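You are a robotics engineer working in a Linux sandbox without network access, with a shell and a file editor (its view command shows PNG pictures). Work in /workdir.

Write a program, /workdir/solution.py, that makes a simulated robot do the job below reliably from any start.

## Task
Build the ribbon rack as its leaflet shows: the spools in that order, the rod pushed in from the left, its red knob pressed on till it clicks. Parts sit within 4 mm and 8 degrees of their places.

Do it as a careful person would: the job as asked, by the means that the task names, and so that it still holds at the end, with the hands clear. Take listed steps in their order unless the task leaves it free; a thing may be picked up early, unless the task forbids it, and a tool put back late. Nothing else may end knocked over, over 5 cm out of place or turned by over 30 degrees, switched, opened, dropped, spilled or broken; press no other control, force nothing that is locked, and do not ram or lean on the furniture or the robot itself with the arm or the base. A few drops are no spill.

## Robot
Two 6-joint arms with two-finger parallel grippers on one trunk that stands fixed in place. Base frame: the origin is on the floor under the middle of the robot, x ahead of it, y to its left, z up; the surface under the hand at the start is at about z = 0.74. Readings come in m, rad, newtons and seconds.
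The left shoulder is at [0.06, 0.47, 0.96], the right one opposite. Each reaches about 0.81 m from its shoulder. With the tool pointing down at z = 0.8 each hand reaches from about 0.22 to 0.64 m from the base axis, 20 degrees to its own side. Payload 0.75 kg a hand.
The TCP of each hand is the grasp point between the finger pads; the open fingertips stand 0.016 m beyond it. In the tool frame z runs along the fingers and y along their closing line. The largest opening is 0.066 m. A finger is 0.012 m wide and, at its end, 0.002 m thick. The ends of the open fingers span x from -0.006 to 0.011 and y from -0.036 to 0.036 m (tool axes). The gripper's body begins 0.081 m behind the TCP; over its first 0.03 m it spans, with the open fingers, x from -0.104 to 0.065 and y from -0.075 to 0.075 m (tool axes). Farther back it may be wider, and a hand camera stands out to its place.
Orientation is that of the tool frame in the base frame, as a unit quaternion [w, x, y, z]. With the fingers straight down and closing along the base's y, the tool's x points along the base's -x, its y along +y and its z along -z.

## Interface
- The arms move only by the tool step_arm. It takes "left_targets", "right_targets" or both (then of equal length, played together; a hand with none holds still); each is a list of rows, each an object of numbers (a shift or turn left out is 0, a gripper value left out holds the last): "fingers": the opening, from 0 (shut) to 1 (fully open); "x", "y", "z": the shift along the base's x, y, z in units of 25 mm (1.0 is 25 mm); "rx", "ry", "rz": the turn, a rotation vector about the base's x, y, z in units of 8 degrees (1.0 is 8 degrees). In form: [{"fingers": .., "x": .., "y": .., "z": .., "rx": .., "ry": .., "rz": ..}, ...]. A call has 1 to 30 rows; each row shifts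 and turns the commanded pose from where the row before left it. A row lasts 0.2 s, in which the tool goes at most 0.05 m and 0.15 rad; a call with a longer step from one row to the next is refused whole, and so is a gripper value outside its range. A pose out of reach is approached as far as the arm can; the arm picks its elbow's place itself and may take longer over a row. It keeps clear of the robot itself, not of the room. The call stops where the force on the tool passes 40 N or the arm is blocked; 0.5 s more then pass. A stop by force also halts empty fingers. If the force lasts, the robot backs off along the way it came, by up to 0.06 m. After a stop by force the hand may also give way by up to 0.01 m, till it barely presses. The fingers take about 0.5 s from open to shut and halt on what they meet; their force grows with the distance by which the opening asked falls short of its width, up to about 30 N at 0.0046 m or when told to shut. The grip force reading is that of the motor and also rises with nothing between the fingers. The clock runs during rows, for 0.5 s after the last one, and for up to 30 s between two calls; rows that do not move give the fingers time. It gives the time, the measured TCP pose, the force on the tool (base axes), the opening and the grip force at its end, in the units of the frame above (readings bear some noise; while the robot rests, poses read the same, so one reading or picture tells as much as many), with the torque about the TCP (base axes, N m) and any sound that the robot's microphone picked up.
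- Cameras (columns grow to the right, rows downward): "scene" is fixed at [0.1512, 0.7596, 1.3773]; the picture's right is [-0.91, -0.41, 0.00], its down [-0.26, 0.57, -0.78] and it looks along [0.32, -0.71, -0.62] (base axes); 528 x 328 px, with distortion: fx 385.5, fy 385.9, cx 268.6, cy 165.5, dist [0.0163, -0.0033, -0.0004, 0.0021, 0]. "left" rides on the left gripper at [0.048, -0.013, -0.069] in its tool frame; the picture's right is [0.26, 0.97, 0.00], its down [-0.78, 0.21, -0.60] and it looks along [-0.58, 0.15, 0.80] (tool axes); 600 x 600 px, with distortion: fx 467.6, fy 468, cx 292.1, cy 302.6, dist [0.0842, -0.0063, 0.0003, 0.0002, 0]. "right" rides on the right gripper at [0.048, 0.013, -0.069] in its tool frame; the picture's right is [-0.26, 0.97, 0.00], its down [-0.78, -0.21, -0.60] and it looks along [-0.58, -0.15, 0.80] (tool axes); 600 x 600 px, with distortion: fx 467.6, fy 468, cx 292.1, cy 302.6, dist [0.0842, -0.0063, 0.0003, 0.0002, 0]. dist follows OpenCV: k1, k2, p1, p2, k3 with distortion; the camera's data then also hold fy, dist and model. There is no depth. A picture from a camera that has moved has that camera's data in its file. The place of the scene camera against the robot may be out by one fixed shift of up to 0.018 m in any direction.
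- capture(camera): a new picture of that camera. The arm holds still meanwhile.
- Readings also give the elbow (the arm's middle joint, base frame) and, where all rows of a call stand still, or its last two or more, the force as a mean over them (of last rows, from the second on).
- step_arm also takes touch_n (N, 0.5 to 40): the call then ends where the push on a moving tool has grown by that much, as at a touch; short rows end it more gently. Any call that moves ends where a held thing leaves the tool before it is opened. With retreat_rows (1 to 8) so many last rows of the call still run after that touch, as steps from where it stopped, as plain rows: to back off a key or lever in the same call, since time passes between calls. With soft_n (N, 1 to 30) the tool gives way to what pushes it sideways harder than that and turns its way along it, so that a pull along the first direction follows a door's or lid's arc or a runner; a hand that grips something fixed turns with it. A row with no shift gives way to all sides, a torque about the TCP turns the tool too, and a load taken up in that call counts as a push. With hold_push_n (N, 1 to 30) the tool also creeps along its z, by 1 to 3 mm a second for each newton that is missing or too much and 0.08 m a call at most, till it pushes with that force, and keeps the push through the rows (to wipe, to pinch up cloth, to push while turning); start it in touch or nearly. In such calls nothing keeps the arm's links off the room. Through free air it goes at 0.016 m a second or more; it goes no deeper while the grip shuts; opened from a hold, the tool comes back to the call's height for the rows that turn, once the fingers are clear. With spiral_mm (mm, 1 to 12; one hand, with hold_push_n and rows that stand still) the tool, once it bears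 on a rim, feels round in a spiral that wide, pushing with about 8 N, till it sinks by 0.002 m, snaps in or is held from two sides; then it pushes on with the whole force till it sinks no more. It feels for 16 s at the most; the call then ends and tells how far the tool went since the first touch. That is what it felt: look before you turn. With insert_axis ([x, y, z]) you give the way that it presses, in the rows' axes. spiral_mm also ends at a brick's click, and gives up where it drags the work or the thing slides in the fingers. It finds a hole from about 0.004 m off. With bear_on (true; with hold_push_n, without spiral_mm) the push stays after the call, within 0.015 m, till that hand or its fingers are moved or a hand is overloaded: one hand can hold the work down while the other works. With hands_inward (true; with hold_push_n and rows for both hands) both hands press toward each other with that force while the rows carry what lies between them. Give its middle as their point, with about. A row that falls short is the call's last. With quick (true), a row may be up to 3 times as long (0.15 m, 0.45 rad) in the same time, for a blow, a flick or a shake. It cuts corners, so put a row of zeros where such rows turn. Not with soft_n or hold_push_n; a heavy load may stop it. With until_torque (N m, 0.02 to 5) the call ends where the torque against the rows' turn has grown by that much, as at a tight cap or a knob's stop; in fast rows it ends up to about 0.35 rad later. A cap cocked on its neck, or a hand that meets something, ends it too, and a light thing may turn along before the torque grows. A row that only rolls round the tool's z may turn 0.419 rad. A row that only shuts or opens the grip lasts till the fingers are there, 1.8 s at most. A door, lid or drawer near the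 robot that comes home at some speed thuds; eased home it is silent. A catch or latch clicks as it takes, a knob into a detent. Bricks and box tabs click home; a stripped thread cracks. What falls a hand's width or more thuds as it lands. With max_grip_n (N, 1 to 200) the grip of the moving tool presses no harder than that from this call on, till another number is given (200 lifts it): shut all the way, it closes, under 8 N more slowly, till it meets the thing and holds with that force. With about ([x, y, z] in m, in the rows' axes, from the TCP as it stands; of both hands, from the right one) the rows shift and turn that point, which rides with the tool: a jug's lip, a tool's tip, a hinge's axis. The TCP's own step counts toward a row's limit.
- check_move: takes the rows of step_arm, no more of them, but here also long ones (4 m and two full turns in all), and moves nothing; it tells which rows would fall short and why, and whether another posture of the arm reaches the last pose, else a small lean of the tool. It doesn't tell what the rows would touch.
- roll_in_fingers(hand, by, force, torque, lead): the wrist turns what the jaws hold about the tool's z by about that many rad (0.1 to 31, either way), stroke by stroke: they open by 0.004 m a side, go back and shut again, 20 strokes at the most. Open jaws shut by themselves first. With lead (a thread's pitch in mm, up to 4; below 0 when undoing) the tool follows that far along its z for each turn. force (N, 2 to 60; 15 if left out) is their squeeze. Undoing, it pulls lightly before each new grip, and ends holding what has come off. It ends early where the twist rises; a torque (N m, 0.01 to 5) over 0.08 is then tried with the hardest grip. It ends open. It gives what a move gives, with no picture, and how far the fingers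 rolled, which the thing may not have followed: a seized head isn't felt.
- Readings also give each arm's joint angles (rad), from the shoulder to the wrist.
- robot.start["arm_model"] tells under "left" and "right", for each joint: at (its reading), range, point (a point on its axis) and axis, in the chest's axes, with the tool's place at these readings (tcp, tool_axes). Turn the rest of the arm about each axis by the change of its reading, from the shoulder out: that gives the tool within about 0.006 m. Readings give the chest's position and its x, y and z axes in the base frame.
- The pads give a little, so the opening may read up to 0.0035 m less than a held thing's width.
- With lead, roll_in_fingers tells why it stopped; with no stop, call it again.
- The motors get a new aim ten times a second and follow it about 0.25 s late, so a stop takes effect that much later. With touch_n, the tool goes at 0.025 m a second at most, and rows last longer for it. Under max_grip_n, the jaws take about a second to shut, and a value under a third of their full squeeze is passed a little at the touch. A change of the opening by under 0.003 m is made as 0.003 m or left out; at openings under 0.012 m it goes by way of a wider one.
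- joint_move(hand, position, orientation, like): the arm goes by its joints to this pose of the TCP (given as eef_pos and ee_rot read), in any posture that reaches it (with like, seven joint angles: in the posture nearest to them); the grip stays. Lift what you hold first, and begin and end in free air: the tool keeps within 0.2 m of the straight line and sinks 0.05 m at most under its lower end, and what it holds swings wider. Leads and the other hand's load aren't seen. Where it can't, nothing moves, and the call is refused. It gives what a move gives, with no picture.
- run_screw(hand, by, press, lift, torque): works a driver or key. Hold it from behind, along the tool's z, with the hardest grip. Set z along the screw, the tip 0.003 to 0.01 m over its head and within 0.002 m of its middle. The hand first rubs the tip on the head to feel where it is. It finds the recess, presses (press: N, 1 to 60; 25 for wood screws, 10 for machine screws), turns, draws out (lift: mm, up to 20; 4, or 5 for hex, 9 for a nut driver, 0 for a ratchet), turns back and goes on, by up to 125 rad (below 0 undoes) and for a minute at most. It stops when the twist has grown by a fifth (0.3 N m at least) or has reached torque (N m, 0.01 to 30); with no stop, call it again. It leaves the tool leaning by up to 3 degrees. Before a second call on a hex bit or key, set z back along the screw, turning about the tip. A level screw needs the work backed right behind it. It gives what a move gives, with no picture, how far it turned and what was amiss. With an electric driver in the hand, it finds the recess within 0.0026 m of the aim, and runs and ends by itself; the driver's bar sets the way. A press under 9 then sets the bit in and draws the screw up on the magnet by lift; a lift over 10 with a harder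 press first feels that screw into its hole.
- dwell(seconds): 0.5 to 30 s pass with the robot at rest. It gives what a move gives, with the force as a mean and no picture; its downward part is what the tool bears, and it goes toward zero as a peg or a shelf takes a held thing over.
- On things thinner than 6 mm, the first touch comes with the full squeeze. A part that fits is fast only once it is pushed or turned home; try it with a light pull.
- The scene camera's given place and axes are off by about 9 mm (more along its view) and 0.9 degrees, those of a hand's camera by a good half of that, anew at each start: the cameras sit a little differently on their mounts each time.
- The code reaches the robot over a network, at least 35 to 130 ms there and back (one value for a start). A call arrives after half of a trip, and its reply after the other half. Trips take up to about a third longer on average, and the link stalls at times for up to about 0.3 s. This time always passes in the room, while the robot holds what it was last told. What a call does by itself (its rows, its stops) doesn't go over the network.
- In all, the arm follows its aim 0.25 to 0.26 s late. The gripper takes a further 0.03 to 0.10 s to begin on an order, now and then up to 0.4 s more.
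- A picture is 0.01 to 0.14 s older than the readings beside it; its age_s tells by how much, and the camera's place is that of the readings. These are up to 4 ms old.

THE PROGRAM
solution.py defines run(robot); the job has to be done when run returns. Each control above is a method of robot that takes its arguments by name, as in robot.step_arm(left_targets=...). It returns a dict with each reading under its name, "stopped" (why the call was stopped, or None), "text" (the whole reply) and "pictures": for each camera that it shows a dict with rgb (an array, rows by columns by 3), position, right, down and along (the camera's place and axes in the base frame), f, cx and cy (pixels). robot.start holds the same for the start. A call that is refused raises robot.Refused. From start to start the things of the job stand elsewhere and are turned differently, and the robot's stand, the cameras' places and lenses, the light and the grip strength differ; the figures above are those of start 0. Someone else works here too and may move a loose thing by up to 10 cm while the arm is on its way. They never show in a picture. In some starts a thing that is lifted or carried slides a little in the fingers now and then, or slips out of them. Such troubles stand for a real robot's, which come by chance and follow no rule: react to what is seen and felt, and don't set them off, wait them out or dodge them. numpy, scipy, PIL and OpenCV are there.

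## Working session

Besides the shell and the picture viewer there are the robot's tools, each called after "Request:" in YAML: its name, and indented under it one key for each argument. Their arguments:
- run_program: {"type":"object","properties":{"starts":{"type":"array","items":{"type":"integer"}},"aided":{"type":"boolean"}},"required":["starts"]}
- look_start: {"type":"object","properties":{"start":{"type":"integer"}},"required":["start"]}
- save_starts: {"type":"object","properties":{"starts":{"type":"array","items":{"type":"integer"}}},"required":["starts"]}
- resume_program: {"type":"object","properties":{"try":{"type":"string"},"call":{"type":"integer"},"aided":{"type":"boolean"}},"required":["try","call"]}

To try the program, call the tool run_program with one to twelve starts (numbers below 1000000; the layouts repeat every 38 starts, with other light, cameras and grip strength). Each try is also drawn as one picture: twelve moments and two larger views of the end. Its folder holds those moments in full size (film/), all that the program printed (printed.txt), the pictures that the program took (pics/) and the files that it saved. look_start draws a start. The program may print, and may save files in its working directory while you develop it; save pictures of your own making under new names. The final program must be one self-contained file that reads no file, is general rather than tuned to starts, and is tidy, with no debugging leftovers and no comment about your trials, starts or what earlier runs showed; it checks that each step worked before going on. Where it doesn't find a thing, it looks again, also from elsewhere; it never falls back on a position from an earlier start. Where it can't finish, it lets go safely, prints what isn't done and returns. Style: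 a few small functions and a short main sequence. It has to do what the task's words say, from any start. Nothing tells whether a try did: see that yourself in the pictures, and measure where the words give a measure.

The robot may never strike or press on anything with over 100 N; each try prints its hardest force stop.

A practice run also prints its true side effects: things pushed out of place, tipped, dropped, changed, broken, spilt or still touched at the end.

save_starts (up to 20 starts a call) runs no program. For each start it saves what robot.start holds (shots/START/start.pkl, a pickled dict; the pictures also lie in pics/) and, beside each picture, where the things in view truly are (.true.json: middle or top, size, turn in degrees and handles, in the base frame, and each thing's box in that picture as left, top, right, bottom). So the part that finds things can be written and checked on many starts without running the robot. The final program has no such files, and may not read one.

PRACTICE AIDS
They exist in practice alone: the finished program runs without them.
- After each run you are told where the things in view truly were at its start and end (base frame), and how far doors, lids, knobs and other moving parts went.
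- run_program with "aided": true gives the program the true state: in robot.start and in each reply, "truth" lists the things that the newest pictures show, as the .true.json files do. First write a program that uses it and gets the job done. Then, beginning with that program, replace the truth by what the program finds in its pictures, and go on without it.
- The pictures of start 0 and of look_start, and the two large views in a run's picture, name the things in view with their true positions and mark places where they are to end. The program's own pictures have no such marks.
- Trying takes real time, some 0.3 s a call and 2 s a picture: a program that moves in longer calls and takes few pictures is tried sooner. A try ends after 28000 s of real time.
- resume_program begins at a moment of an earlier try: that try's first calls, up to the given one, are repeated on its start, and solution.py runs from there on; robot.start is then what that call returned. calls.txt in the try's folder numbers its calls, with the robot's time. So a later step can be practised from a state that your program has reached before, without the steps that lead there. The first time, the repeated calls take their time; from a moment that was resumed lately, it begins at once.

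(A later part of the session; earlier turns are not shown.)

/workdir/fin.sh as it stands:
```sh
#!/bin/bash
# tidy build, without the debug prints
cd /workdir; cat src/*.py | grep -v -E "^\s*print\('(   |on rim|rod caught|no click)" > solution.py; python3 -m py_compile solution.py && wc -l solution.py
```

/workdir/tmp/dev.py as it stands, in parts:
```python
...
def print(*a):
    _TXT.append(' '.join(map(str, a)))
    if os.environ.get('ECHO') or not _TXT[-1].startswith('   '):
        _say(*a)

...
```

```bash
cd /workdir && ./fin.sh && cp solution.py tmp/final_v4.py && awk 'length>120{print FILENAME": "FNR": "length}' solution.py; diff tmp/final_v3.py solution.py; grep -n "print(" solution.py; python3 -m pyflakes solution.py 2>&1 | head
```

```text
1754 solution.py
269c269,271
<              holds=grips('y', 10, (-14, 0, 2)) + grips('x', 56, (0, 0, 4), back=4, final=False),
---
>              holds=grips('y', 10, (-14, 0, 2)) + grips('x', 56, (0, 0, 4), back=4, final=False)
>              + grips('x', 42, (0, 0, -42), back=2, angles=(90, 270), final=False)
>              + grips('z', 21.5, (-40, 0, -20.2), back=2, angles=(0, 180), final=False),
299c301,303
< # Mean and spread of log(red / green), log(green / blue) and log brightness, relative to the table top.
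---
> # A tint is log(red / green), log(green / blue) and log brightness. The table top's, under neutral light:
> TABLE_TINT = (0.15, 0.3, 5.0)
> # Mean and spread of each colour's tint, relative to the table top's.
313a318,322
> def camera_pose(picture):
>     axes = Rotation.from_matrix(np.c_[picture['right'], picture['down'], picture['along']])
>     return pose(np.array(picture['position']), axes.as_matrix())
> 
> 
319c328
< def classify(rgb, log):
---
> def classify(rgb, tint, usual):
321,322d329
<     tint = np.dstack([log[..., 0] - log[..., 1], log[..., 1] - log[..., 2], log.mean(2)])
<     usual = np.array([0.16, 0.33, 5.0])
324c331
<     tint -= np.median(np.r_[tint[table], [usual] * 1000], 0)
---
>     tint = tint - np.float32(np.median(np.r_[tint[table], [usual] * 1000], 0))
335c342,345
<     """A hand camera's picture, undistorted and with its pixels sorted by colour."""
---
>     """A hand camera's picture, undistorted and with its pixels sorted by colour.
> 
>     tints gathers the light, warm tints that this camera has seen on the middle of the table; most are the table's own.
>     """
337c347
<     def __init__(self, picture):
---
>     def __init__(self, picture, tints):
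345c355,358
<         self.classes = classify(self.rgb, self.log)
---
>         tint = np.dstack([-np.diff(self.log), self.log.mean(2)])
>         middle = self.from_above(tint, camera_pose(picture), TABLE)[40:180:4, 140:360:4]
>         tints.append(middle[(middle > (-0.1, 0.1, 4.4)).all(2)])
>         self.classes = classify(self.rgb, tint, np.median(np.concatenate(tints), 0))
592,596d604
< def camera_pose(picture):
<     axes = Rotation.from_matrix(np.c_[picture['right'], picture['down'], picture['along']])
<     return pose(np.array(picture['position']), axes.as_matrix())
< 
< 
614c622
<         self.angles = self.inverse(self.reading(robot.start))
---
>         self.angles, self.tints = self.inverse(self.reading(robot.start)), [[TABLE_TINT] * 100]
682c690
<         return View(picture)
---
>         return View(picture, self.tints)
821a830
>         self.balked = []    # tool poses in which taking it did not work
1165,1166c1174,1177
< BODY = MM * np.array(box(np.linspace(-104, 65, 5), np.linspace(-75, 75, 5), [-81]) + box((-104, 65), (-75, 75), [-111])
<                      + box((30, 72), (-35, 0, 35), [-55]))
---
> # The hand's underside, its edges along the way on which it comes, its camera and its wrist.
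> BODY = MM * np.array(box(np.linspace(-104, 65, 5), np.linspace(-75, 75, 5), [-81])
>                      + box((-104, 65), (-75, 0, 75), (-111, -136, -161, -186))
>                      + box((30, 72), (-35, 0, 35), [-55]) + box((-40, 40), [0], (-200, -240)))
1183c1194
<         self.known = self.heights(bench.obstacles(part) + list(more))
---
>         self.known, self.balked = self.heights(bench.obstacles(part) + list(more)), part.balked
1200a1212,1213
>         if len(places) > 200:
>             return np.concatenate([self.effort(arm, kind, some, allowed) for some in np.array_split(places, 10)])
1205a1219
>         value += sum(4 * (norm((T - tool) * (1, 1, 1, 20), axis=(-2, -1)) < 0.6) for tool in self.balked)
1215,1216c1229,1231
<         """Poses between the arms in which a part can be set down."""
<         x, y, yaw = np.mgrid[250:480:30, -160:260:30, 0:360:15].reshape(3, -1)
---
>         """Poses between the arms in which a part can be set down; one that lies flat is harder to find room for."""
>         step, left = (30, 260) if rest is kind.rests[0] else (15, 360)
>         x, y, yaw = np.mgrid[250:480:step, -160:left:step, 0:360:15].reshape(3, -1)
1218c1233,1234
<         return poses[self.free[cells(carry(poses, kind.shape.points[::8]))].all(1)]
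---
>         poses = poses[self.free[cells(carry(poses, kind.shape.points[::8]))].all(1)]
>         return poses if len(poses) < 2000 else poses[::7]
1249c1265,1269
<     """The next leg of the easiest way to get a part into the rack; before its turn, that ends on the table."""
---
>     """The next leg of the easiest way to get a part into the rack; before its turn, that ends on the table.
> 
>     The way may lead over a spot where the part is stood upright, and before that over two where it is only shifted.
>     A round part that stands on its end can be taken from any side, so its frame is turned to the best one.
>     """
1252c1272,1273
<     take, fit, legs = {}, {}, []
---
>     rolls = turn('y', range(0, 360, 45) if kind in (SPOOL, KNOB) and abs(part.pose[2, 1]) > 0.7 else [0])
>     take, finish, legs = {}, {}, []
1254,1257c1275,1278
<         take[arm] = relief.effort(arm, kind, part.pose[None])[0]
<         fit[arm] = relief.effort(arm, kind, goal[None], kind.final & (arm.side in kind.fitters))[0]
<         fit[arm] += arm.strain(goal @ shift(*kind.entry) @ kind.grips) / 2
<         costs = take[arm][:, None] + kind.unlike + fit[arm] + (0 if its_turn else np.inf)
---
>         take[arm] = relief.effort(arm, kind, part.pose @ rolls).min(0)[:, None] + kind.unlike
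>         fit = relief.effort(arm, kind, goal[None], kind.final & (arm.side in kind.fitters))[0]
>         fit += arm.strain(goal @ shift(*kind.entry) @ kind.grips) / 2
>         costs = take[arm] + fit + (0 if its_turn else np.inf)
1259,1264c1280,1287
<     spots = relief.spots(kind, kind.rests[0]) if by_table and min(leg.cost for leg in legs) > 4 else []
<     if len(spots):
<         onward = np.inf
<         for arm in bench.arms:
<             finish = (kind.unlike + fit[arm]).min(1)
<             onward = np.minimum(onward, (relief.effort(arm, kind, spots, np.isfinite(finish)) + finish).min(1))
---
>         finish[arm] = (kind.unlike + fit).min(1)
>     as_it_lies = min(kind.rests, key=lambda rest: kind.misturn(inv(levelled(part.pose, rest)) @ part.pose))
>     for rest, easy in [(kind.rests[0], 4), (as_it_lies, 20), (as_it_lies, GRAZE)] * by_table:
>         spots = relief.spots(kind, rest) if min(leg.cost for leg in legs) > easy else []
>         if not len(spots):
>             continue
>         efforts = {arm: relief.effort(arm, kind, spots) for arm in bench.arms}
>         onward = np.min([(efforts[arm] + finish[arm]).min(1) for arm in bench.arms], 0)[:, None] + 3
1266,1267c1289
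<             fetch = take[arm][:, None] + kind.unlike
<             costs = fetch.min(0) + relief.effort(arm, kind, spots, np.isfinite(fetch.min(0))) + onward[:, None] + 3
---
>             costs = take[arm].min(0) + efforts[arm] + onward
1269c1291,1292
<             legs.append(Leg(costs.min(), bench, part, arm, fetch[:, leave].argmin(), leave, spots[spot]))
---
>             legs.append(Leg(costs.min(), bench, part, arm, take[arm][:, leave].argmin(), leave, spots[spot]))
>             finish[arm] = np.minimum(finish[arm], (kind.unlike + (efforts[arm] + onward).min(0)).min(1))
1272a1296
>     part.local = part.local @ rolls[relief.effort(leg.arm, kind, part.pose @ rolls)[:, leg.take].argmin()]
1344a1369
>     part.balked.append(part.pose @ grip)
1354a1380
>     part.balked.pop()
1412c1438
<     for _ in range(3):
---
>     for _ in range(5):
1688:        print(f'The {part.name} was not seen in its place.')
1748:            print('Trouble:', trouble)
1754:    print('Not seen in place: ' + ', '.join(missing) if missing else 'The rack is built.')
python3.13: No module named pyflakes
```

Request:
run_program:
  starts: [3094,3095,3096,3097,3098,3099,3100,3101,3102,3103,3104,3105]
  aided: false

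```text
start 3094: the program ran to its end; ended at 961 s after 633 calls; force stops 0; side effects: none; picture: runs/045_start3094/film.png
truly, at the start (base frame, m): end plate middle [0.278, -0.254, 0.779], turned -55.0 degrees; end plate middle [0.306, -0.293, 0.779], turned -55.0 degrees; measuring bar middle [0.246, -0.015, 0.749], turned -56.0 degrees; ribbon spool middle [0.524, -0.223, 0.771], turned 163.0 degrees; ribbon spool middle [0.546, -0.154, 0.771], turned 163.0 degrees; ribbon spool middle [0.513, -0.257, 0.771], turned 163.0 degrees; ribbon spool middle [0.535, -0.188, 0.771], turned 163.0 degrees; ribbon rod middle [0.259, 0.2, 0.748], turned 92.0 degrees; rod knob middle [0.356, 0.192, 0.751], turned 170.0 degrees; card reel holder middle [0.529, -0.206, 0.751], turned -107.0 degrees; slotted holder middle [0.307, -0.263, 0.75], turned -55.0 degrees; ribbon rack base middle [0.393, -0.005, 0.762], turned -90.0 degrees; spool pin middle [0.285, 0.39, 0.781], turned 0.0 degrees; ribbon rack leaflet middle [0.624, 0.135, 0.873], turned -72.0 degrees
truly, at the end (base frame, m): end plate middle [0.385, 0.08, 0.779], turned -90.0 degrees; end plate middle [0.387, -0.09, 0.779], turned -90.0 degrees; measuring bar middle [0.352, -0.005, 0.776], turned -90.0 degrees; ribbon spool middle [0.404, 0.05, 0.791], turned 0.0 degrees; ribbon spool middle [0.404, 0.013, 0.791], turned 0.0 degrees; ribbon spool middle [0.404, -0.022, 0.791], turned 0.0 degrees; ribbon spool middle [0.405, -0.059, 0.791], turned -180.0 degrees; ribbon rod middle [0.404, -0.002, 0.791], turned -180.0 degrees; rod knob middle [0.405, -0.107, 0.791], turned 1.0 degrees; slotted holder middle [0.306, -0.267, 0.75], turned -56.0 degrees; spool pin middle [0.285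, 0.39, 0.781], turned 0.0 degrees; cone holder middle [0.395, 0.385, 0.76], turned 0.0 degrees; spool pin middle [0.285, 0.43, 0.781], turned 0.0 degrees; ribbon rack base middle [0.393, -0.005, 0.762], turned -90.0 degrees; card reel holder middle [0.524, -0.216, 0.751], turned -108.0 degrees; pin holder middle [0.285, 0.43, 0.751], turned -90.0 degrees
The rack is built.

start 3095: the program ran to its end; ended at 932 s after 636 calls; force stops 0; side effects: none; picture: runs/045_start3095/film.png
truly, at the start (base frame, m): end plate middle [0.327, -0.21, 0.779], turned -75.0 degrees; end plate middle [0.339, -0.256, 0.779], turned -75.0 degrees; measuring bar middle [0.366, -0.059, 0.749], turned -110.0 degrees; ribbon spool middle [0.579, -0.271, 0.771], turned -173.0 degrees; ribbon spool middle [0.57, -0.2, 0.771], turned -173.0 degrees; ribbon spool middle [0.583, -0.307, 0.771], turned -173.0 degrees; ribbon spool middle [0.575, -0.236, 0.771], turned -173.0 degrees; ribbon rod middle [0.306, 0.164, 0.748], turned 98.0 degrees; rod knob middle [0.459, 0.166, 0.751], turned 119.0 degrees; slotted holder middle [0.351, -0.228, 0.75], turned -75.0 degrees; card reel holder middle [0.577, -0.253, 0.751], turned -83.0 degrees; ribbon rack base middle [0.493, -0.005, 0.762], turned -90.0 degrees
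truly, at the end (base frame, m): end plate middle [0.488, -0.09, 0.779], turned -90.0 degrees; end plate middle [0.488, 0.08, 0.779], turned -90.0 degrees; measuring bar middle [0.454, -0.005, 0.776], turned -90.0 degrees; ribbon spool middle [0.506, 0.049, 0.791], turned 0.0 degrees; ribbon spool middle [0.506, 0.014, 0.791], turned 0.0 degrees; ribbon spool middle [0.506, -0.023, 0.791], turned 0.0 degrees; ribbon spool middle [0.506, -0.058, 0.791], turned 0.0 degrees; ribbon rod middle [0.506, -0.002, 0.791], turned -180.0 degrees; rod knob middle [0.506, -0.107, 0.791], turned 180.0 degrees; slotted holder middle [0.349, -0.23, 0.75], turned -76.0 degrees; pin holder middle [0.385, 0.43, 0.751], turned -90.0 degrees; cone holder middle [0.495, 0.385, 0.76], turned 0.0 degrees; ribbon rack base middle [0.494, -0.005, 0.762], turned -90.0 degrees; card reel holder middle [0.577, -0.253, 0.751], turned -83.0 degrees; cone holder middle [0.49, 0.465, 0.76], turned 0.0 degrees; square post middle [0.299, 0.525, 0.746], turned 89.0 degrees
The rack is built.

start 3096: the program ran to its end; ended at 953 s after 643 calls; force stops 0; side effects: none; picture: runs/045_start3096/film.png
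truly, at the start (base frame, m): end plate middle [0.333, -0.24, 0.779], turned -95.0 degrees; end plate middle [0.329, -0.288, 0.779], turned -95.0 degrees; measuring bar middle [0.266, -0.086, 0.749], turned -117.0 degrees; ribbon spool middle [0.455, -0.268, 0.771], turned 173.0 degrees; ribbon spool middle [0.464, -0.197, 0.771], turned 173.0 degrees; ribbon spool middle [0.451, -0.304, 0.771], turned 173.0 degrees; ribbon spool middle [0.46, -0.233, 0.771], turned 173.0 degrees; ribbon rod middle [0.282, 0.198, 0.748], turned 80.0 degrees; rod knob middle [0.406, 0.155, 0.751], turned 133.0 degrees; slotted holder middle [0.35, -0.266, 0.75], turned -95.0 degrees; card reel holder middle [0.458, -0.25, 0.751], turned -97.0 degrees; ribbon rack base middle [0.443, -0.005, 0.762], turned -90.0 degrees; spool pin middle [0.335, 0.39, 0.781], turned 0.0 degrees
truly, at the end (base frame, m): end plate middle [0.439, 0.08, 0.779], turned -91.0 degrees; end plate middle [0.437, -0.09, 0.779], turned -91.0 degrees; measuring bar middle [0.404, -0.005, 0.776], turned -91.0 degrees; ribbon spool middle [0.457, 0.049, 0.791], turned -1.0 degrees; ribbon spool middle [0.456, 0.012, 0.791], turned -1.0 degrees; ribbon spool middle [0.456, -0.023, 0.791], turned -1.0 degrees; ribbon spool middle [0.455, -0.06, 0.791], turned -1.0 degrees; ribbon rod middle [0.456, -0.002, 0.791], turned -1.0 degrees; slotted holder middle [0.347, -0.268, 0.75], turned -96.0 degrees; spool pin middle [0.335, 0.39, 0.781], turned 0.0 degrees; card reel holder middle [0.456, -0.257, 0.751], turned -98.0 degrees; cone holder middle [0.445, 0.385, 0.76], turned 0.0 degrees; ribbon rack base middle [0.444, -0.005, 0.762], turned -91.0 degrees; cone holder middle [0.52, 0.435, 0.76], turned 0.0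 degrees; ribbon rack leaflet middle [0.699, 0.058, 0.873], turned -95.0 degrees
Trouble: the knob is not where it was expected
The rack is built.

start 3097: the program ran to its end; ended at 930 s after 640 calls; force stops 0; side effects: none; picture: runs/045_start3097/film.png
truly, at the start (base frame, m): end plate middle [0.273, -0.23, 0.779], turned -64.0 degrees; end plate middle [0.293, -0.274, 0.779], turned -64.0 degrees; measuring bar middle [0.244, -0.025, 0.749], turned 126.0 degrees; ribbon spool middle [0.442, -0.252, 0.771], turned 161.0 degrees; ribbon spool middle [0.466, -0.184, 0.771], turned 161.0 degrees; ribbon spool middle [0.43, -0.285, 0.771], turned 161.0 degrees; ribbon spool middle [0.454, -0.218, 0.771], turned 161.0 degrees; ribbon rod middle [0.221, 0.218, 0.748], turned 96.0 degrees; rod knob middle [0.293, 0.15, 0.751], turned 125.0 degrees; ribbon rack base middle [0.393, -0.005, 0.762], turned -90.0 degrees; slotted holder middle [0.3, -0.244, 0.75], turned -64.0 degrees; card reel holder middle [0.448, -0.235, 0.751], turned -109.0 degrees; ribbon rack leaflet middle [0.661, -0.044, 0.873], turned -77.0 degrees; spool pin middle [0.285, 0.39, 0.781], turned 0.0 degrees; cone holder middle [0.395, 0.385, 0.76], turned 0.0 degrees
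truly, at the end (base frame, m): end plate middle [0.387, -0.09, 0.779], turned -90.0 degrees; end plate middle [0.387, 0.08, 0.779], turned -90.0 degrees; measuring bar middle [0.354, -0.005, 0.776], turned 90.0 degrees; ribbon spool middle [0.406, 0.05, 0.791], turned 0.0 degrees; ribbon spool middle [0.406, 0.013, 0.791], turned 0.0 degrees; ribbon spool middle [0.405, -0.022, 0.791], turned 0.0 degrees; ribbon spool middle [0.405, -0.059, 0.791], turned 0.0 degrees; ribbon rod middle [0.406, -0.002, 0.791], turned 180.0 degrees; rod knob middle [0.406, -0.107, 0.791], turned 2.0 degrees; slotted holder middle [0.298, -0.245, 0.75], turned -65.0 degrees; spool pin middle [0.285, 0.39, 0.781], turned 0.0 degrees; card reel holder middle [0.446, -0.239, 0.751], turned -109.0 degrees; cone holder middle [0.395, 0.385, 0.76], turned 0.0 degrees; spool pin middle [0.285, 0.43, 0.781], turned 0.0 degrees; ribbon rack base middle [0.393, -0.005, 0.762], turned -90.0 degrees; pin holder middle [0.285, 0.43, 0.751], turned -90.0 degrees
The rack is built.

start 3098: the program ran to its end; ended at 875 s after 613 calls; force stops 0; side effects: none; picture: runs/045_start3098/film.png
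truly, at the start (base frame, m): end plate middle [0.377, -0.25, 0.779], turned -101.0 degrees; end plate middle [0.368, -0.297, 0.779], turned -101.0 degrees; measuring bar middle [0.351, -0.075, 0.749], turned -104.0 degrees; ribbon spool middle [0.579, -0.32, 0.771], turned -159.0 degrees; ribbon spool middle [0.553, -0.253, 0.771], turned -159.0 degrees; ribbon spool middle [0.592, -0.354, 0.771], turned -159.0 degrees; ribbon spool middle [0.566, -0.287, 0.771], turned -159.0 degrees; ribbon rod middle [0.309, 0.179, 0.748], turned 104.0 degrees; rod knob middle [0.484, 0.119, 0.751], turned -172.0 degrees; slotted holder middle [0.391, -0.277, 0.75], turned -101.0 degrees; card reel holder middle [0.573, -0.304, 0.751], turned -69.0 degrees; ribbon rack base middle [0.493, -0.055, 0.762], turned -90.0 degrees; spool pin middle [0.385, 0.34, 0.781], turned 0.0 degrees; spool pin middle [0.385, 0.38, 0.781], turned 0.0 degrees
truly, at the end (base frame, m): end plate middle [0.487, -0.139, 0.779], turned -90.0 degrees; end plate middle [0.488, 0.031, 0.779], turned -90.0 degrees; measuring bar middle [0.454, -0.054, 0.776], turned -90.0 degrees; ribbon spool middle [0.506, 0.0, 0.791], turned 0.0 degrees; ribbon spool middle [0.506, -0.036, 0.791], turned 0.0 degrees; ribbon spool middle [0.505, -0.072, 0.791], turned -2.0 degrees; ribbon spool middle [0.505, -0.108, 0.791], turned 0.0 degrees; ribbon rod middle [0.506, -0.052, 0.791], turned 180.0 degrees; rod knob middle [0.505, -0.157, 0.791], turned 0.0 degrees; spool pin middle [0.385, 0.34, 0.781], turned 0.0 degrees; slotted holder middle [0.39, -0.279, 0.75], turned -101.0 degrees; spool pin middle [0.385, 0.38, 0.781], turned 0.0 degrees; pin holder middle [0.385, 0.38, 0.751], turned -90.0 degrees;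 cone holder middle [0.495, 0.335, 0.76], turned 0.0 degrees; ribbon rack base middle [0.494, -0.054, 0.762], turned -90.0 degrees; cone holder middle [0.49, 0.415, 0.76], turned 0.0 degrees
The rack is built.

start 3099: the program ran to its end; ended at 1011 s after 686 calls; force stops 0; side effects: none; picture: runs/045_start3099/film.png
truly, at the start (base frame, m): end plate middle [0.308, -0.193, 0.779], turned -104.0 degrees; end plate middle [0.296, -0.239, 0.779], turned -104.0 degrees; measuring bar middle [0.27, 0.006, 0.749], turned 59.0 degrees; ribbon spool middle [0.449, -0.21, 0.771], turned 164.0 degrees; ribbon spool middle [0.469, -0.141, 0.771], turned 164.0 degrees; ribbon spool middle [0.44, -0.245, 0.771], turned 164.0 degrees; ribbon spool middle [0.459, -0.175, 0.771], turned 164.0 degrees; ribbon rod middle [0.3, 0.222, 0.748], turned 94.0 degrees; rod knob middle [0.372, 0.188, 0.751], turned 146.0 degrees; ribbon rack base middle [0.443, 0.045, 0.762], turned -90.0 degrees; slotted holder middle [0.32, -0.22, 0.75], turned -104.0 degrees; card reel holder middle [0.454, -0.193, 0.751], turned -106.0 degrees; ribbon rack leaflet middle [0.695, -0.054, 0.873], turned -83.0 degrees; spool pin middle [0.335, 0.44, 0.781], turned 0.0 degrees
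truly, at the end (base frame, m): end plate middle [0.437, 0.13, 0.779], turned -90.0 degrees; end plate middle [0.437, -0.04, 0.779], turned -90.0 degrees; measuring bar middle [0.404, 0.044, 0.776], turned 90.0 degrees; ribbon spool middle [0.456, 0.099, 0.791], turned 180.0 degrees; ribbon spool middle [0.455, 0.062, 0.791], turned 180.0 degrees; ribbon spool middle [0.455, 0.026, 0.791], turned 0.0 degrees; ribbon spool middle [0.456, -0.01, 0.791], turned 0.0 degrees; ribbon rod middle [0.456, 0.048, 0.791], turned 0.0 degrees; rod knob middle [0.455, -0.057, 0.791], turned 0.0 degrees; slotted holder middle [0.318, -0.228, 0.75], turned -103.0 degrees; card reel holder middle [0.451, -0.2, 0.751], turned -106.0 degrees; ribbon rack base middle [0.444, 0.045, 0.762], turned -90.0 degrees; pin holder middle [0.335, 0.48, 0.751], turned -90.0 degrees; ribbon rack leaflet middle [0.695, -0.054, 0.873], turned -83.0 degrees
Trouble: the yellow spool is not where it was expected
The rack is built.

start 3100: the program ran to its end; ended at 825 s after 564 calls; force stops 0; side effects: none; picture: runs/045_start3100/film.png
truly, at the start (base frame, m): end plate middle [0.29, -0.311, 0.779], turned -91.0 degrees; end plate middle [0.289, -0.359, 0.779], turned -91.0 degrees; measuring bar middle [0.314, -0.091, 0.749], turned -82.0 degrees; ribbon spool middle [0.6, -0.262, 0.771], turned 161.0 degrees; ribbon spool middle [0.624, -0.194, 0.771], turned 161.0 degrees; ribbon spool middle [0.589, -0.296, 0.771], turned 161.0 degrees; ribbon spool middle [0.612, -0.228, 0.771], turned 161.0 degrees; ribbon rod middle [0.254, 0.162, 0.748], turned 86.0 degrees; rod knob middle [0.447, 0.135, 0.751], turned 162.0 degrees; ribbon rack base middle [0.443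, -0.055, 0.762], turned -90.0 degrees; slotted holder middle [0.308, -0.335, 0.75], turned -91.0 degrees; cone holder middle [0.445, 0.335, 0.76], turned 0.0 degrees; card reel holder middle [0.606, -0.245, 0.751], turned -109.0 degrees; ribbon rack leaflet middle [0.707, 0.087, 0.873], turned -101.0 degrees
truly, at the end (base frame, m): end plate middle [0.438, -0.139, 0.779], turned -90.0 degrees; end plate middle [0.438, 0.03, 0.779], turned -90.0 degrees; measuring bar middle [0.404, -0.055, 0.776], turned -90.0 degrees; ribbon spool middle [0.457, 0.0, 0.791], turned 0.0 degrees; ribbon spool middle [0.456, -0.036, 0.791], turned 0.0 degrees; ribbon spool middle [0.456, -0.072, 0.791], turned 0.0 degrees; ribbon spool middle [0.456, -0.108, 0.791], turned 180.0 degrees; ribbon rod middle [0.456, -0.051, 0.791], turned 180.0 degrees; rod knob middle [0.456, -0.156, 0.791], turned 180.0 degrees; slotted holder middle [0.308, -0.335, 0.75], turned -91.0 degrees; cone holder middle [0.445, 0.335, 0.76], turned 0.0 degrees; ribbon rack base middle [0.444, -0.055, 0.762], turned -90.0 degrees; card reel holder middle [0.604, -0.249, 0.751], turned -108.0 degrees; ribbon rack leaflet middle [0.707, 0.087, 0.873], turned -101.0 degrees
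The rack is built.

start 3101: the program ran to its end; ended at 875 s after 579 calls; force stops 0; side effects: none; picture: runs/045_start3101/film.png
truly, at the start (base frame, m): end plate middle [0.352, -0.259, 0.779], turned -76.0 degrees; end plate middle [0.364, -0.306, 0.779], turned -76.0 degrees; measuring bar middle [0.297, -0.111, 0.749], turned -58.0 degrees; ribbon spool middle [0.47, -0.25, 0.771], turned -179.0 degrees; ribbon spool middle [0.469, -0.178, 0.771], turned -179.0 degrees; ribbon spool middle [0.47, -0.286, 0.771], turned -179.0 degrees; ribbon spool middle [0.469, -0.214, 0.771], turned -179.0 degrees; ribbon rod middle [0.277, 0.178, 0.748], turned 70.0 degrees; rod knob middle [0.356, 0.009, 0.751], turned 152.0 degrees; ribbon rack base middle [0.443, -0.005, 0.762], turned -90.0 degrees; slotted holder middle [0.376, -0.278, 0.75], turned -76.0 degrees; ribbon rack leaflet middle [0.659, 0.085, 0.873], turned -88.0 degrees; card reel holder middle [0.469, -0.232, 0.751], turned -89.0 degrees; spool pin middle [0.335, 0.39, 0.781], turned 0.0 degrees; cone holder middle [0.445, 0.385, 0.76], turned 0.0 degrees; spool pin middle [0.335, 0.43, 0.781], turned 0.0 degrees
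truly, at the end (base frame, m): end plate middle [0.438, 0.079, 0.779], turned -90.0 degrees; end plate middle [0.437, -0.09, 0.779], turned -90.0 degrees; measuring bar middle [0.404, -0.006, 0.776], turned -90.0 degrees; ribbon spool middle [0.456, 0.048, 0.791], turned 0.0 degrees; ribbon spool middle [0.456, 0.013, 0.791], turned 0.0 degrees; ribbon spool middle [0.456, -0.024, 0.791], turned 0.0 degrees; ribbon spool middle [0.456, -0.059, 0.791], turned 0.0 degrees; ribbon rod middle [0.456, -0.003, 0.791], turned 0.0 degrees; rod knob middle [0.456, -0.108, 0.791], turned 179.0 degrees; slotted holder middle [0.374, -0.279, 0.75], turned -75.0 degrees; card reel holder middle [0.468, -0.238, 0.751], turned -90.0 degrees; spool pin middle [0.335, 0.43, 0.781], turned 0.0 degrees; cone holder middle [0.445, 0.385, 0.76], turned 0.0 degrees; pin holder middle [0.335, 0.43, 0.751], turned -90.0 degrees; ribbon rack base middle [0.444, -0.005, 0.762], turned -90.0 degrees; spool pin middle [0.335, 0.47, 0.781], turned 0.0 degrees
The rack is built.

start 3102: the program ran to its end; ended at 930 s after 654 calls; force stops 0; side effects: none; picture: runs/045_start3102/film.png
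truly, at the start (base frame, m): end plate middle [0.411, -0.249, 0.779], turned -102.0 degrees; end plate middle [0.401, -0.296, 0.779], turned -102.0 degrees; measuring bar middle [0.322, -0.056, 0.749], turned -60.0 degrees; ribbon spool middle [0.532, -0.24, 0.771], turned -172.0 degrees; ribbon spool middle [0.522, -0.169, 0.771], turned -172.0 degrees; ribbon spool middle [0.537, -0.276, 0.771], turned -172.0 degrees; ribbon spool middle [0.527, -0.205, 0.771], turned -172.0 degrees; ribbon rod middle [0.332, 0.21, 0.748], turned 79.0 degrees; rod knob middle [0.459, 0.193, 0.751], turned -176.0 degrees; slotted holder middle [0.424, -0.276, 0.75], turned -102.0 degrees; card reel holder middle [0.53, -0.222, 0.751], turned -82.0 degrees; ribbon rack base middle [0.493, -0.005, 0.762], turned -90.0 degrees; spool pin middle [0.385, 0.39, 0.781], turned 0.0 degrees; spool pin middle [0.385, 0.43, 0.781], turned 0.0 degrees; cone holder middle [0.495, 0.385, 0.76], turned 0.0 degrees; pin holder middle [0.385, 0.43, 0.751], turned -90.0 degrees
truly, at the end (base frame, m): end plate middle [0.489, -0.09, 0.779], turned -89.0 degrees; end plate middle [0.487, 0.08, 0.779], turned -89.0 degrees; measuring bar middle [0.454, -0.006, 0.776], turned -89.0 degrees; ribbon spool middle [0.506, 0.049, 0.791], turned 1.0 degrees; ribbon spool middle [0.506, 0.014, 0.791], turned 1.0 degrees; ribbon spool middle [0.506, -0.023, 0.791], turned 1.0 degrees; ribbon spool middle [0.507, -0.058, 0.791], turned 1.0 degrees; ribbon rod middle [0.506, -0.002, 0.791], turned -179.0 degrees; rod knob middle [0.507, -0.107, 0.791], turned 2.0 degrees; slotted holder middle [0.423, -0.276, 0.75], turned -101.0 degrees; spool pin middle [0.385, 0.39, 0.781], turned 0.0 degrees; spool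 pin middle [0.385, 0.43, 0.781], turned 0.0 degrees; card reel holder middle [0.529, -0.226, 0.751], turned -81.0 degrees; pin holder middle [0.385, 0.43, 0.751], turned -90.0 degrees; cone holder middle [0.495, 0.385, 0.76], turned 0.0 degrees; ribbon rack base middle [0.494, -0.005, 0.762], turned -89.0 degrees
The rack is built.

start 3103: the program ran to its end; ended at 1077 s after 678 calls; force stops 0; side effects: none; picture: runs/045_start3103/film.png
truly, at the start (base frame, m): end plate middle [0.305, 0.014, 0.779], turned -114.0 degrees; end plate middle [0.285, -0.03, 0.779], turned -114.0 degrees; measuring bar middle [0.245, 0.226, 0.749], turned -97.0 degrees; ribbon spool middle [0.434, -0.099, 0.771], turned -169.0 degrees; ribbon spool middle [0.42, -0.028, 0.771], turned -169.0 degrees; ribbon spool middle [0.44, -0.134, 0.771], turned -169.0 degrees; ribbon spool middle [0.427, -0.064, 0.771], turned -169.0 degrees; ribbon rod middle [0.292, 0.34, 0.748], turned 89.0 degrees; rod knob middle [0.292, 0.169, 0.751], turned 173.0 degrees; ribbon rack base middle [0.443, 0.145, 0.762], turned -90.0 degrees; slotted holder middle [0.312, -0.016, 0.75], turned -114.0 degrees; card reel holder middle [0.43, -0.081, 0.751], turned -79.0 degrees; cone holder middle [0.445, 0.535, 0.76], turned 0.0 degrees; spool pin middle [0.335, 0.54, 0.781], turned 0.0 degrees; ribbon rack leaflet middle [0.673, 0.068, 0.873], turned -86.0 degrees; cone holder middle [0.52, 0.585, 0.76], turned 0.0 degrees
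truly, at the end (base frame, m): end plate middle [0.433, 0.227, 0.779], turned -88.0 degrees; end plate middle [0.439, 0.057, 0.779], turned -88.0 degrees; measuring bar middle [0.402, 0.14, 0.776], turned -88.0 degrees; ribbon spool middle [0.453, 0.196, 0.791], turned -178.0 degrees; ribbon spool middle [0.454, 0.16, 0.791], turned -178.0 degrees; ribbon spool middle [0.455, 0.125, 0.791], turned -177.0 degrees; ribbon spool middle [0.457, 0.088, 0.791], turned 2.0 degrees; ribbon rod middle [0.454, 0.145, 0.791], turned -178.0 degrees; rod knob middle [0.458, 0.041, 0.791], turned -178.0 degrees; ribbon rack base middle [0.442, 0.142, 0.762], turned -88.0 degrees; card reel holder middle [0.43, -0.085, 0.751], turned -78.0 degrees; slotted holder middle [0.312, -0.012, 0.75], turned -114.0 degrees; spool pin middle [0.335, 0.54, 0.781], turned 0.0 degrees; ribbon rack leaflet middle [0.673, 0.068, 0.873], turned -86.0 degrees; cone holder middle [0.445, 0.535, 0.76], turned 0.0 degrees; pin holder middle [0.335, 0.58, 0.751], turned -90.0 degrees
The rack is built.

start 3104: the program ran to its end; ended at 1203 s after 775 calls; force stops 0; side effects: none; picture: runs/045_start3104/film.png
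truly, at the start (base frame, m): end plate middle [0.43, -0.095, 0.779], turned -114.0 degrees; end plate middle [0.41, -0.139, 0.779], turned -114.0 degrees; measuring bar middle [0.321, 0.003, 0.749], turned -86.0 degrees; ribbon spool middle [0.595, -0.167, 0.771], turned -179.0 degrees; ribbon spool middle [0.594, -0.095, 0.771], turned -179.0 degrees; ribbon spool middle [0.595, -0.203, 0.771], turned -179.0 degrees; ribbon spool middle [0.594, -0.131, 0.771], turned -179.0 degrees; ribbon rod middle [0.321, 0.273, 0.748], turned 98.0 degrees; rod knob middle [0.4, 0.182, 0.751], turned 174.0 degrees; ribbon rack base middle [0.493, 0.095, 0.762], turned -90.0 degrees; slotted holder middle [0.437, -0.125, 0.75], turned -114.0 degrees; spool pin middle [0.385, 0.49, 0.781], turned 0.0 degrees; cone holder middle [0.495, 0.485, 0.76], turned 0.0 degrees; spool pin middle [0.385, 0.53, 0.781], turned 0.0 degrees; pin holder middle [0.385, 0.53, 0.751], turned -90.0 degrees; card reel holder middle [0.594, -0.149, 0.751], turned -89.0 degrees
truly, at the end (base frame, m): end plate middle [0.487, 0.18, 0.779], turned -90.0 degrees; end plate middle [0.487, 0.01, 0.779], turned -90.0 degrees; measuring bar middle [0.454, 0.094, 0.776], turned -90.0 degrees; ribbon spool middle [0.505, 0.149, 0.791], turned 0.0 degrees; ribbon spool middle [0.505, 0.112, 0.791], turned 0.0 degrees; ribbon spool middle [0.506, 0.077, 0.791], turned 0.0 degrees; ribbon spool middle [0.506, 0.041, 0.791], turned 0.0 degrees; ribbon rod middle [0.505, 0.098, 0.791], turned 0.0 degrees; slotted holder middle [0.437, -0.124, 0.75], turned -114.0 degrees; ribbon rack base middle [0.494, 0.095, 0.762], turned -90.0 degrees; spool pin middle [0.385, 0.49, 0.781], turned 0.0 degrees; card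 reel holder middle [0.593, -0.154, 0.751], turned -90.0 degrees; spool pin middle [0.385, 0.53, 0.781], turned 0.0 degrees; cone holder middle [0.495, 0.485, 0.76], turned 0.0 degrees; pin holder middle [0.385, 0.53, 0.751], turned -90.0 degrees; spool pin middle [0.385, 0.57, 0.781], turned 0.0 degrees
The left end plate was not seen in its place.
The rack is built.

start 3105: the program ran to its end; ended at 1058 s after 677 calls; force stops 0; side effects: none; picture: runs/045_start3105/film.png
truly, at the start (base frame, m): end plate middle [0.298, -0.089, 0.779], turned -87.0 degrees; end plate middle [0.3, -0.137, 0.779], turned -87.0 degrees; measuring bar middle [0.292, 0.099, 0.749], turned -133.0 degrees; ribbon spool middle [0.445, -0.098, 0.771], turned 163.0 degrees; ribbon spool middle [0.466, -0.029, 0.771], turned 163.0 degrees; ribbon spool middle [0.434, -0.132, 0.771], turned 163.0 degrees; ribbon spool middle [0.455, -0.063, 0.771], turned 163.0 degrees; ribbon rod middle [0.238, 0.351, 0.748], turned 87.0 degrees; rod knob middle [0.294, 0.277, 0.751], turned 136.0 degrees; ribbon rack base middle [0.443, 0.145, 0.762], turned -90.0 degrees; slotted holder middle [0.317, -0.112, 0.75], turned -87.0 degrees; ribbon rack leaflet middle [0.691, 0.187, 0.873], turned -103.0 degrees; card reel holder middle [0.45, -0.08, 0.751], turned -107.0 degrees; spool pin middle [0.335, 0.54, 0.781], turned 0.0 degrees; cone holder middle [0.445, 0.535, 0.76], turned 0.0 degrees; spool pin middle [0.335, 0.58, 0.781], turned 0.0 degrees
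truly, at the end (base frame, m): end plate middle [0.437, 0.06, 0.779], turned -88.0 degrees; end plate middle [0.432, 0.229, 0.779], turned -88.0 degrees; measuring bar middle [0.401, 0.143, 0.776], turned -88.0 degrees; ribbon spool middle [0.451, 0.198, 0.791], turned 2.0 degrees; ribbon spool middle [0.452, 0.162, 0.791], turned -178.0 degrees; ribbon spool middle [0.454, 0.126, 0.791], turned -178.0 degrees; ribbon spool middle [0.455, 0.091, 0.791], turned -178.0 degrees; ribbon rod middle [0.453, 0.148, 0.791], turned -178.0 degrees; rod knob middle [0.456, 0.043, 0.791], turned -178.0 degrees; slotted holder middle [0.317, -0.111, 0.75], turned -87.0 degrees; ribbon rack base middle [0.441, 0.145, 0.762], turned -88.0 degrees; card reel holder middle [0.449, -0.085, 0.751], turned -106.0 degrees; spool pin middle [0.335, 0.54, 0.781], turned 0.0 degrees; ribbon rack leaflet middle [0.691, 0.187, 0.873], turned -103.0 degrees; cone holder middle [0.445, 0.535, 0.76], turned 0.0 degrees; spool pin middle [0.335, 0.58, 0.781], turned 0.0 degrees
The rack is built.
```

```bash
cd /workdir/tmp && ls ../runs/045_start3096/film; python3 - <<'EOF'
import numpy as np
# true end poses as reported (mm): base x, y, turn; plates; bar; spools; rod; knob
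D={3094:((393,-5,-90),[(385,80),(387,-90)],(352,-5),[(404,50),(404,13),(404,-22),(405,-59)],(404,-2),(405,-107)),
3095:((494,-5,-90),[(488,80),(488,-90)],(454,-5),[(506,49),(506,14),(506,-23),(506,-58)],(506,-2),(506,-107)),
3096:((444,-5,-91),[(439,80),(437,-90)],(404,-5),[(457,49),(456,12),(456,-23),(455,-60)],(456,-2),None),
3097:((393,-5,-90),[(387,80),(387,-90)],(354,-5),[(406,50),(406,13),(405,-22),(405,-59)],(406,-2),(406,-107)),
3098:((494,-54,-90),[(488,31),(487,-139)],(454,-54),[(506,0),(506,-36),(505,-72),(505,-108)],(506,-52),(505,-157)),
3099:((444,45,-90),[(437,130),(437,-40)],(404,44),[(456,99),(455,62),(455,26),(456,-10)],(456,48),(455,-57)),
3100:((444,-55,-90),[(438,30),(438,-139)],(404,-55),[(457,0),(456,-36),(456,-72),(456,-108)],(456,-51),(456,-156)),
3101:((444,-5,-90),[(438,79),(437,-90)],(404,-6),[(456,48),(456,13),(456,-24),(456,-59)],(456,-3),(456,-108)),
3102:((494,-5,-89),[(487,80),(489,-90)],(454,-6),[(506,49),(506,14),(506,-23),(507,-58)],(506,-2),(507,-107)),
3103:((442,142,-88),[(433,227),(439,57)],(402,140),[(453,196),(454,160),(455,125),(457,88)],(454,145),(458,41)),
3104:((494,95,-90),[(487,180),(487,10)],(454,94),[(505,149),(505,112),(506,77),(506,41)],(505,98),None),
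3105:((441,145,-88),[(432,229),(437,60)],(401,143),[(451,198),(452,162),(454,126),(455,91)],(453,148),(456,43))}
want=np.array([(-6.5,85),(-6.5,-85),(-40,0),(12,54),(12,18),(12,-18),(12,-54),(12,3),(12,-102)])
for s,(b,pl,bar,sp,rod,kn) in D.items():
    a=np.radians(b[2]+90); R=np.array([[np.cos(a),-np.sin(a)],[np.sin(a),np.cos(a)]])
    P=np.array(pl+[bar]+sp+[rod]+([kn] if kn else []),float); rel=(P-b[:2])@R
    print(s,'worst off its place: %.1f mm'%np.linalg.norm(rel-want[:len(rel)],axis=1).max())
EOF
python3 - <<'EOF'
import glob,cv2,numpy as np
ims=[]
for s in range(3094,3106):
    f=sorted(glob.glob(f'/workdir/runs/045_start{s}/pics/*t.png'),key=lambda f:int(f.split('/')[-1].split('_')[0]))[-1]
    im=cv2.imread(f)[::-1,::-1]; im=np.clip(im*(225/np.percentile(im,97)),0,255).astype(np.uint8)
    im=cv2.resize(im,None,fx=0.55,fy=0.55,interpolation=cv2.INTER_AREA); cv2.putText(im,f'{s} '+f.split('/')[-1][:-4],(4,18),0,0.55,(0,0,255),2); ims.append(im)
cv2.imwrite('/workdir/tmp/a.png',np.vstack([np.hstack(ims[i:i+4]) for i in range(0,12,4)]))
ims=[cv2.imread(f'/workdir/runs/045_start{s}/film.png')[600:] for s in (3096,3104)]
cv2.imwrite('/workdir/tmp/b.png',np.vstack(ims))
EOF
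```

```text
00_0s.png
01_47s.png
02_110s.png
03_142s.png
04_177s.png
05_224s.png
06_302s.png
07_380s.png
08_473s.png
09_590s.png
10_771s.png
11_953s.png
3094 worst off its place: 1.5 mm
3095 worst off its place: 1.0 mm
3096 worst off its place: 1.0 mm
3097 worst off its place: 1.4 mm
3098 worst off its place: 1.4 mm
3099 worst off its place: 1.4 mm
3100 worst off its place: 1.4 mm
3101 worst off its place: 1.1 mm
3102 worst off its place: 1.0 mm
3103 worst off its place: 1.2 mm
3104 worst off its place: 1.4 mm
3105 worst off its place: 1.5 mm
```

View /workdir/tmp/a.png

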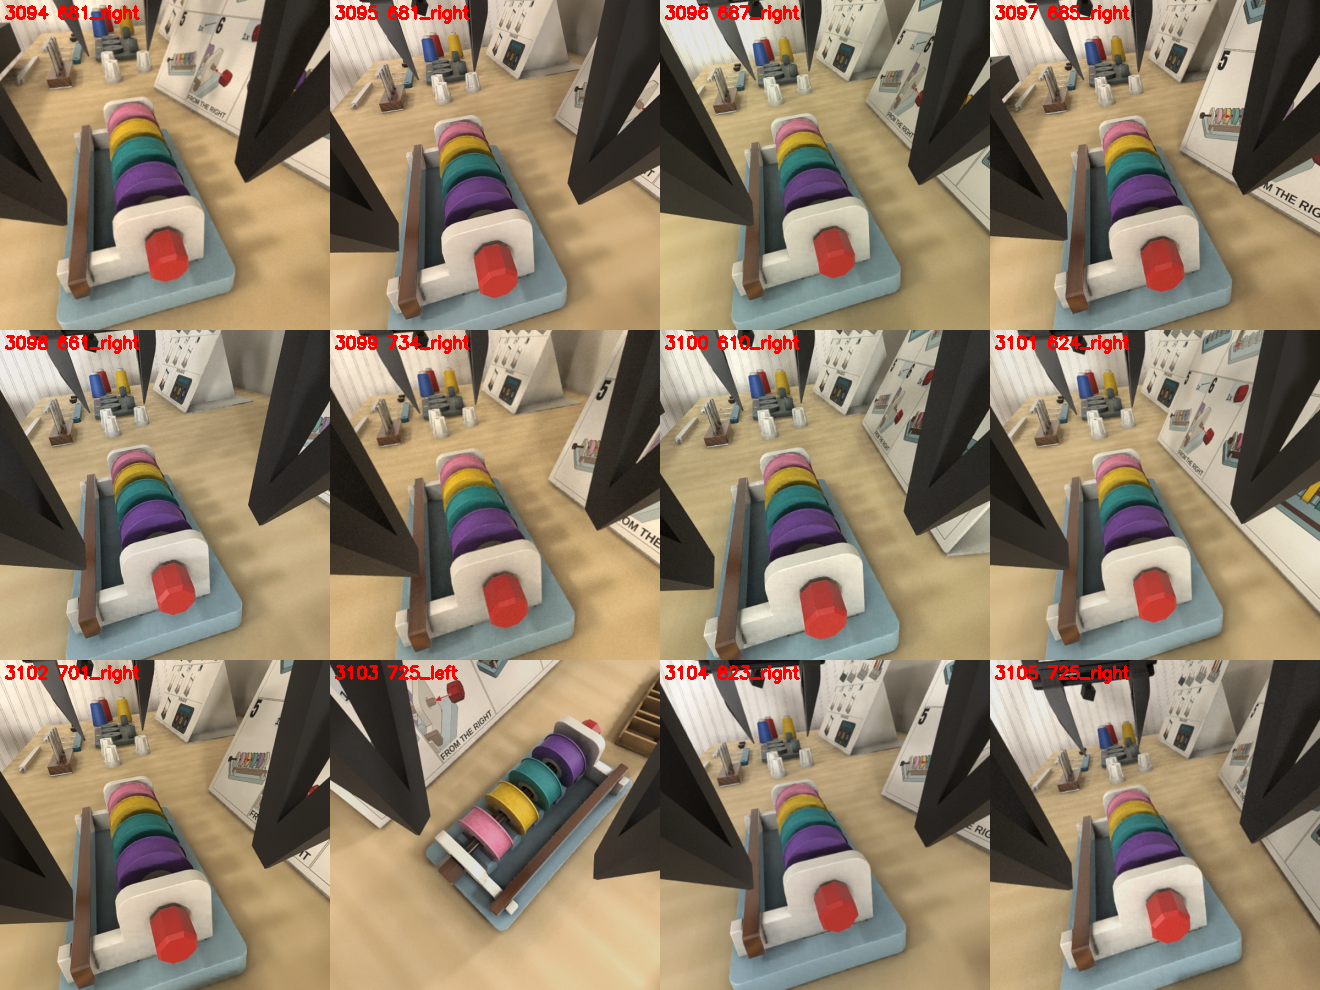

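View /workdir/tmp/b.png

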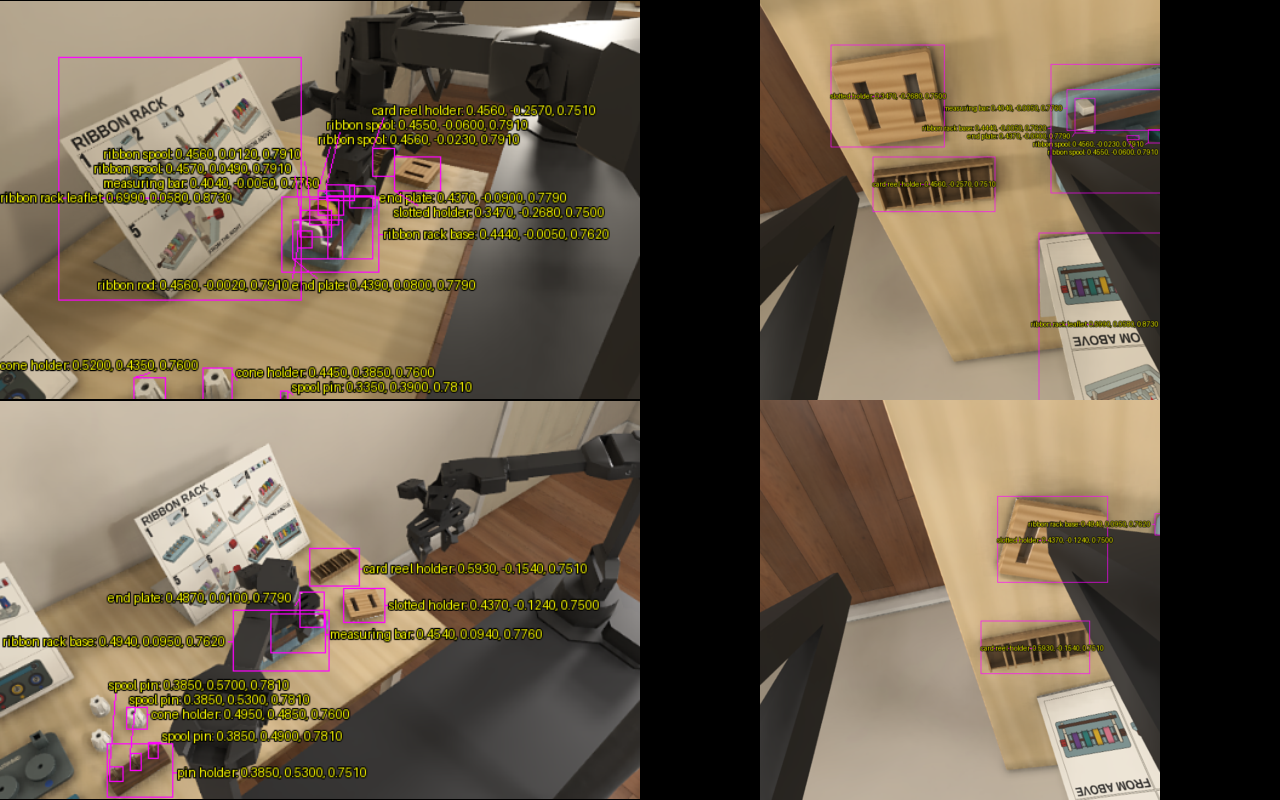

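```bash
cd /workdir && cmp solution.py tmp/final_v4.py && echo same && python3 -c "import ast;ast.parse(open('solution.py').read());print('parses')" && wc -l solution.py && grep -nE "open\(|pickle|imwrite|imread|truth|\.save\(" solution.py | head -20; grep -niE "leaflet|ORDER" solution.py | head -20
```

```text
same
parses
1754 solution.py
290:# The leaflet's steps: name, kind, colour and place in the base's frame.
353:        self.valid = cv2.erode(filled, np.ones((7, 7)), borderValue=0) > 0.99
418:        """Offsets in pixels to the nearest border of the mask, and their weights."""
424:        border = np.minimum(inside, -outside)
425:        best = ((border + 0.3 * (inside - outside)) * np.exp(-steps ** 2 / 8)).argmax(1)
426:        return steps[best] * reach, np.clip(border[np.arange(self.count), best] * 1.5 - 0.2, 0, 1) * self.rim
```

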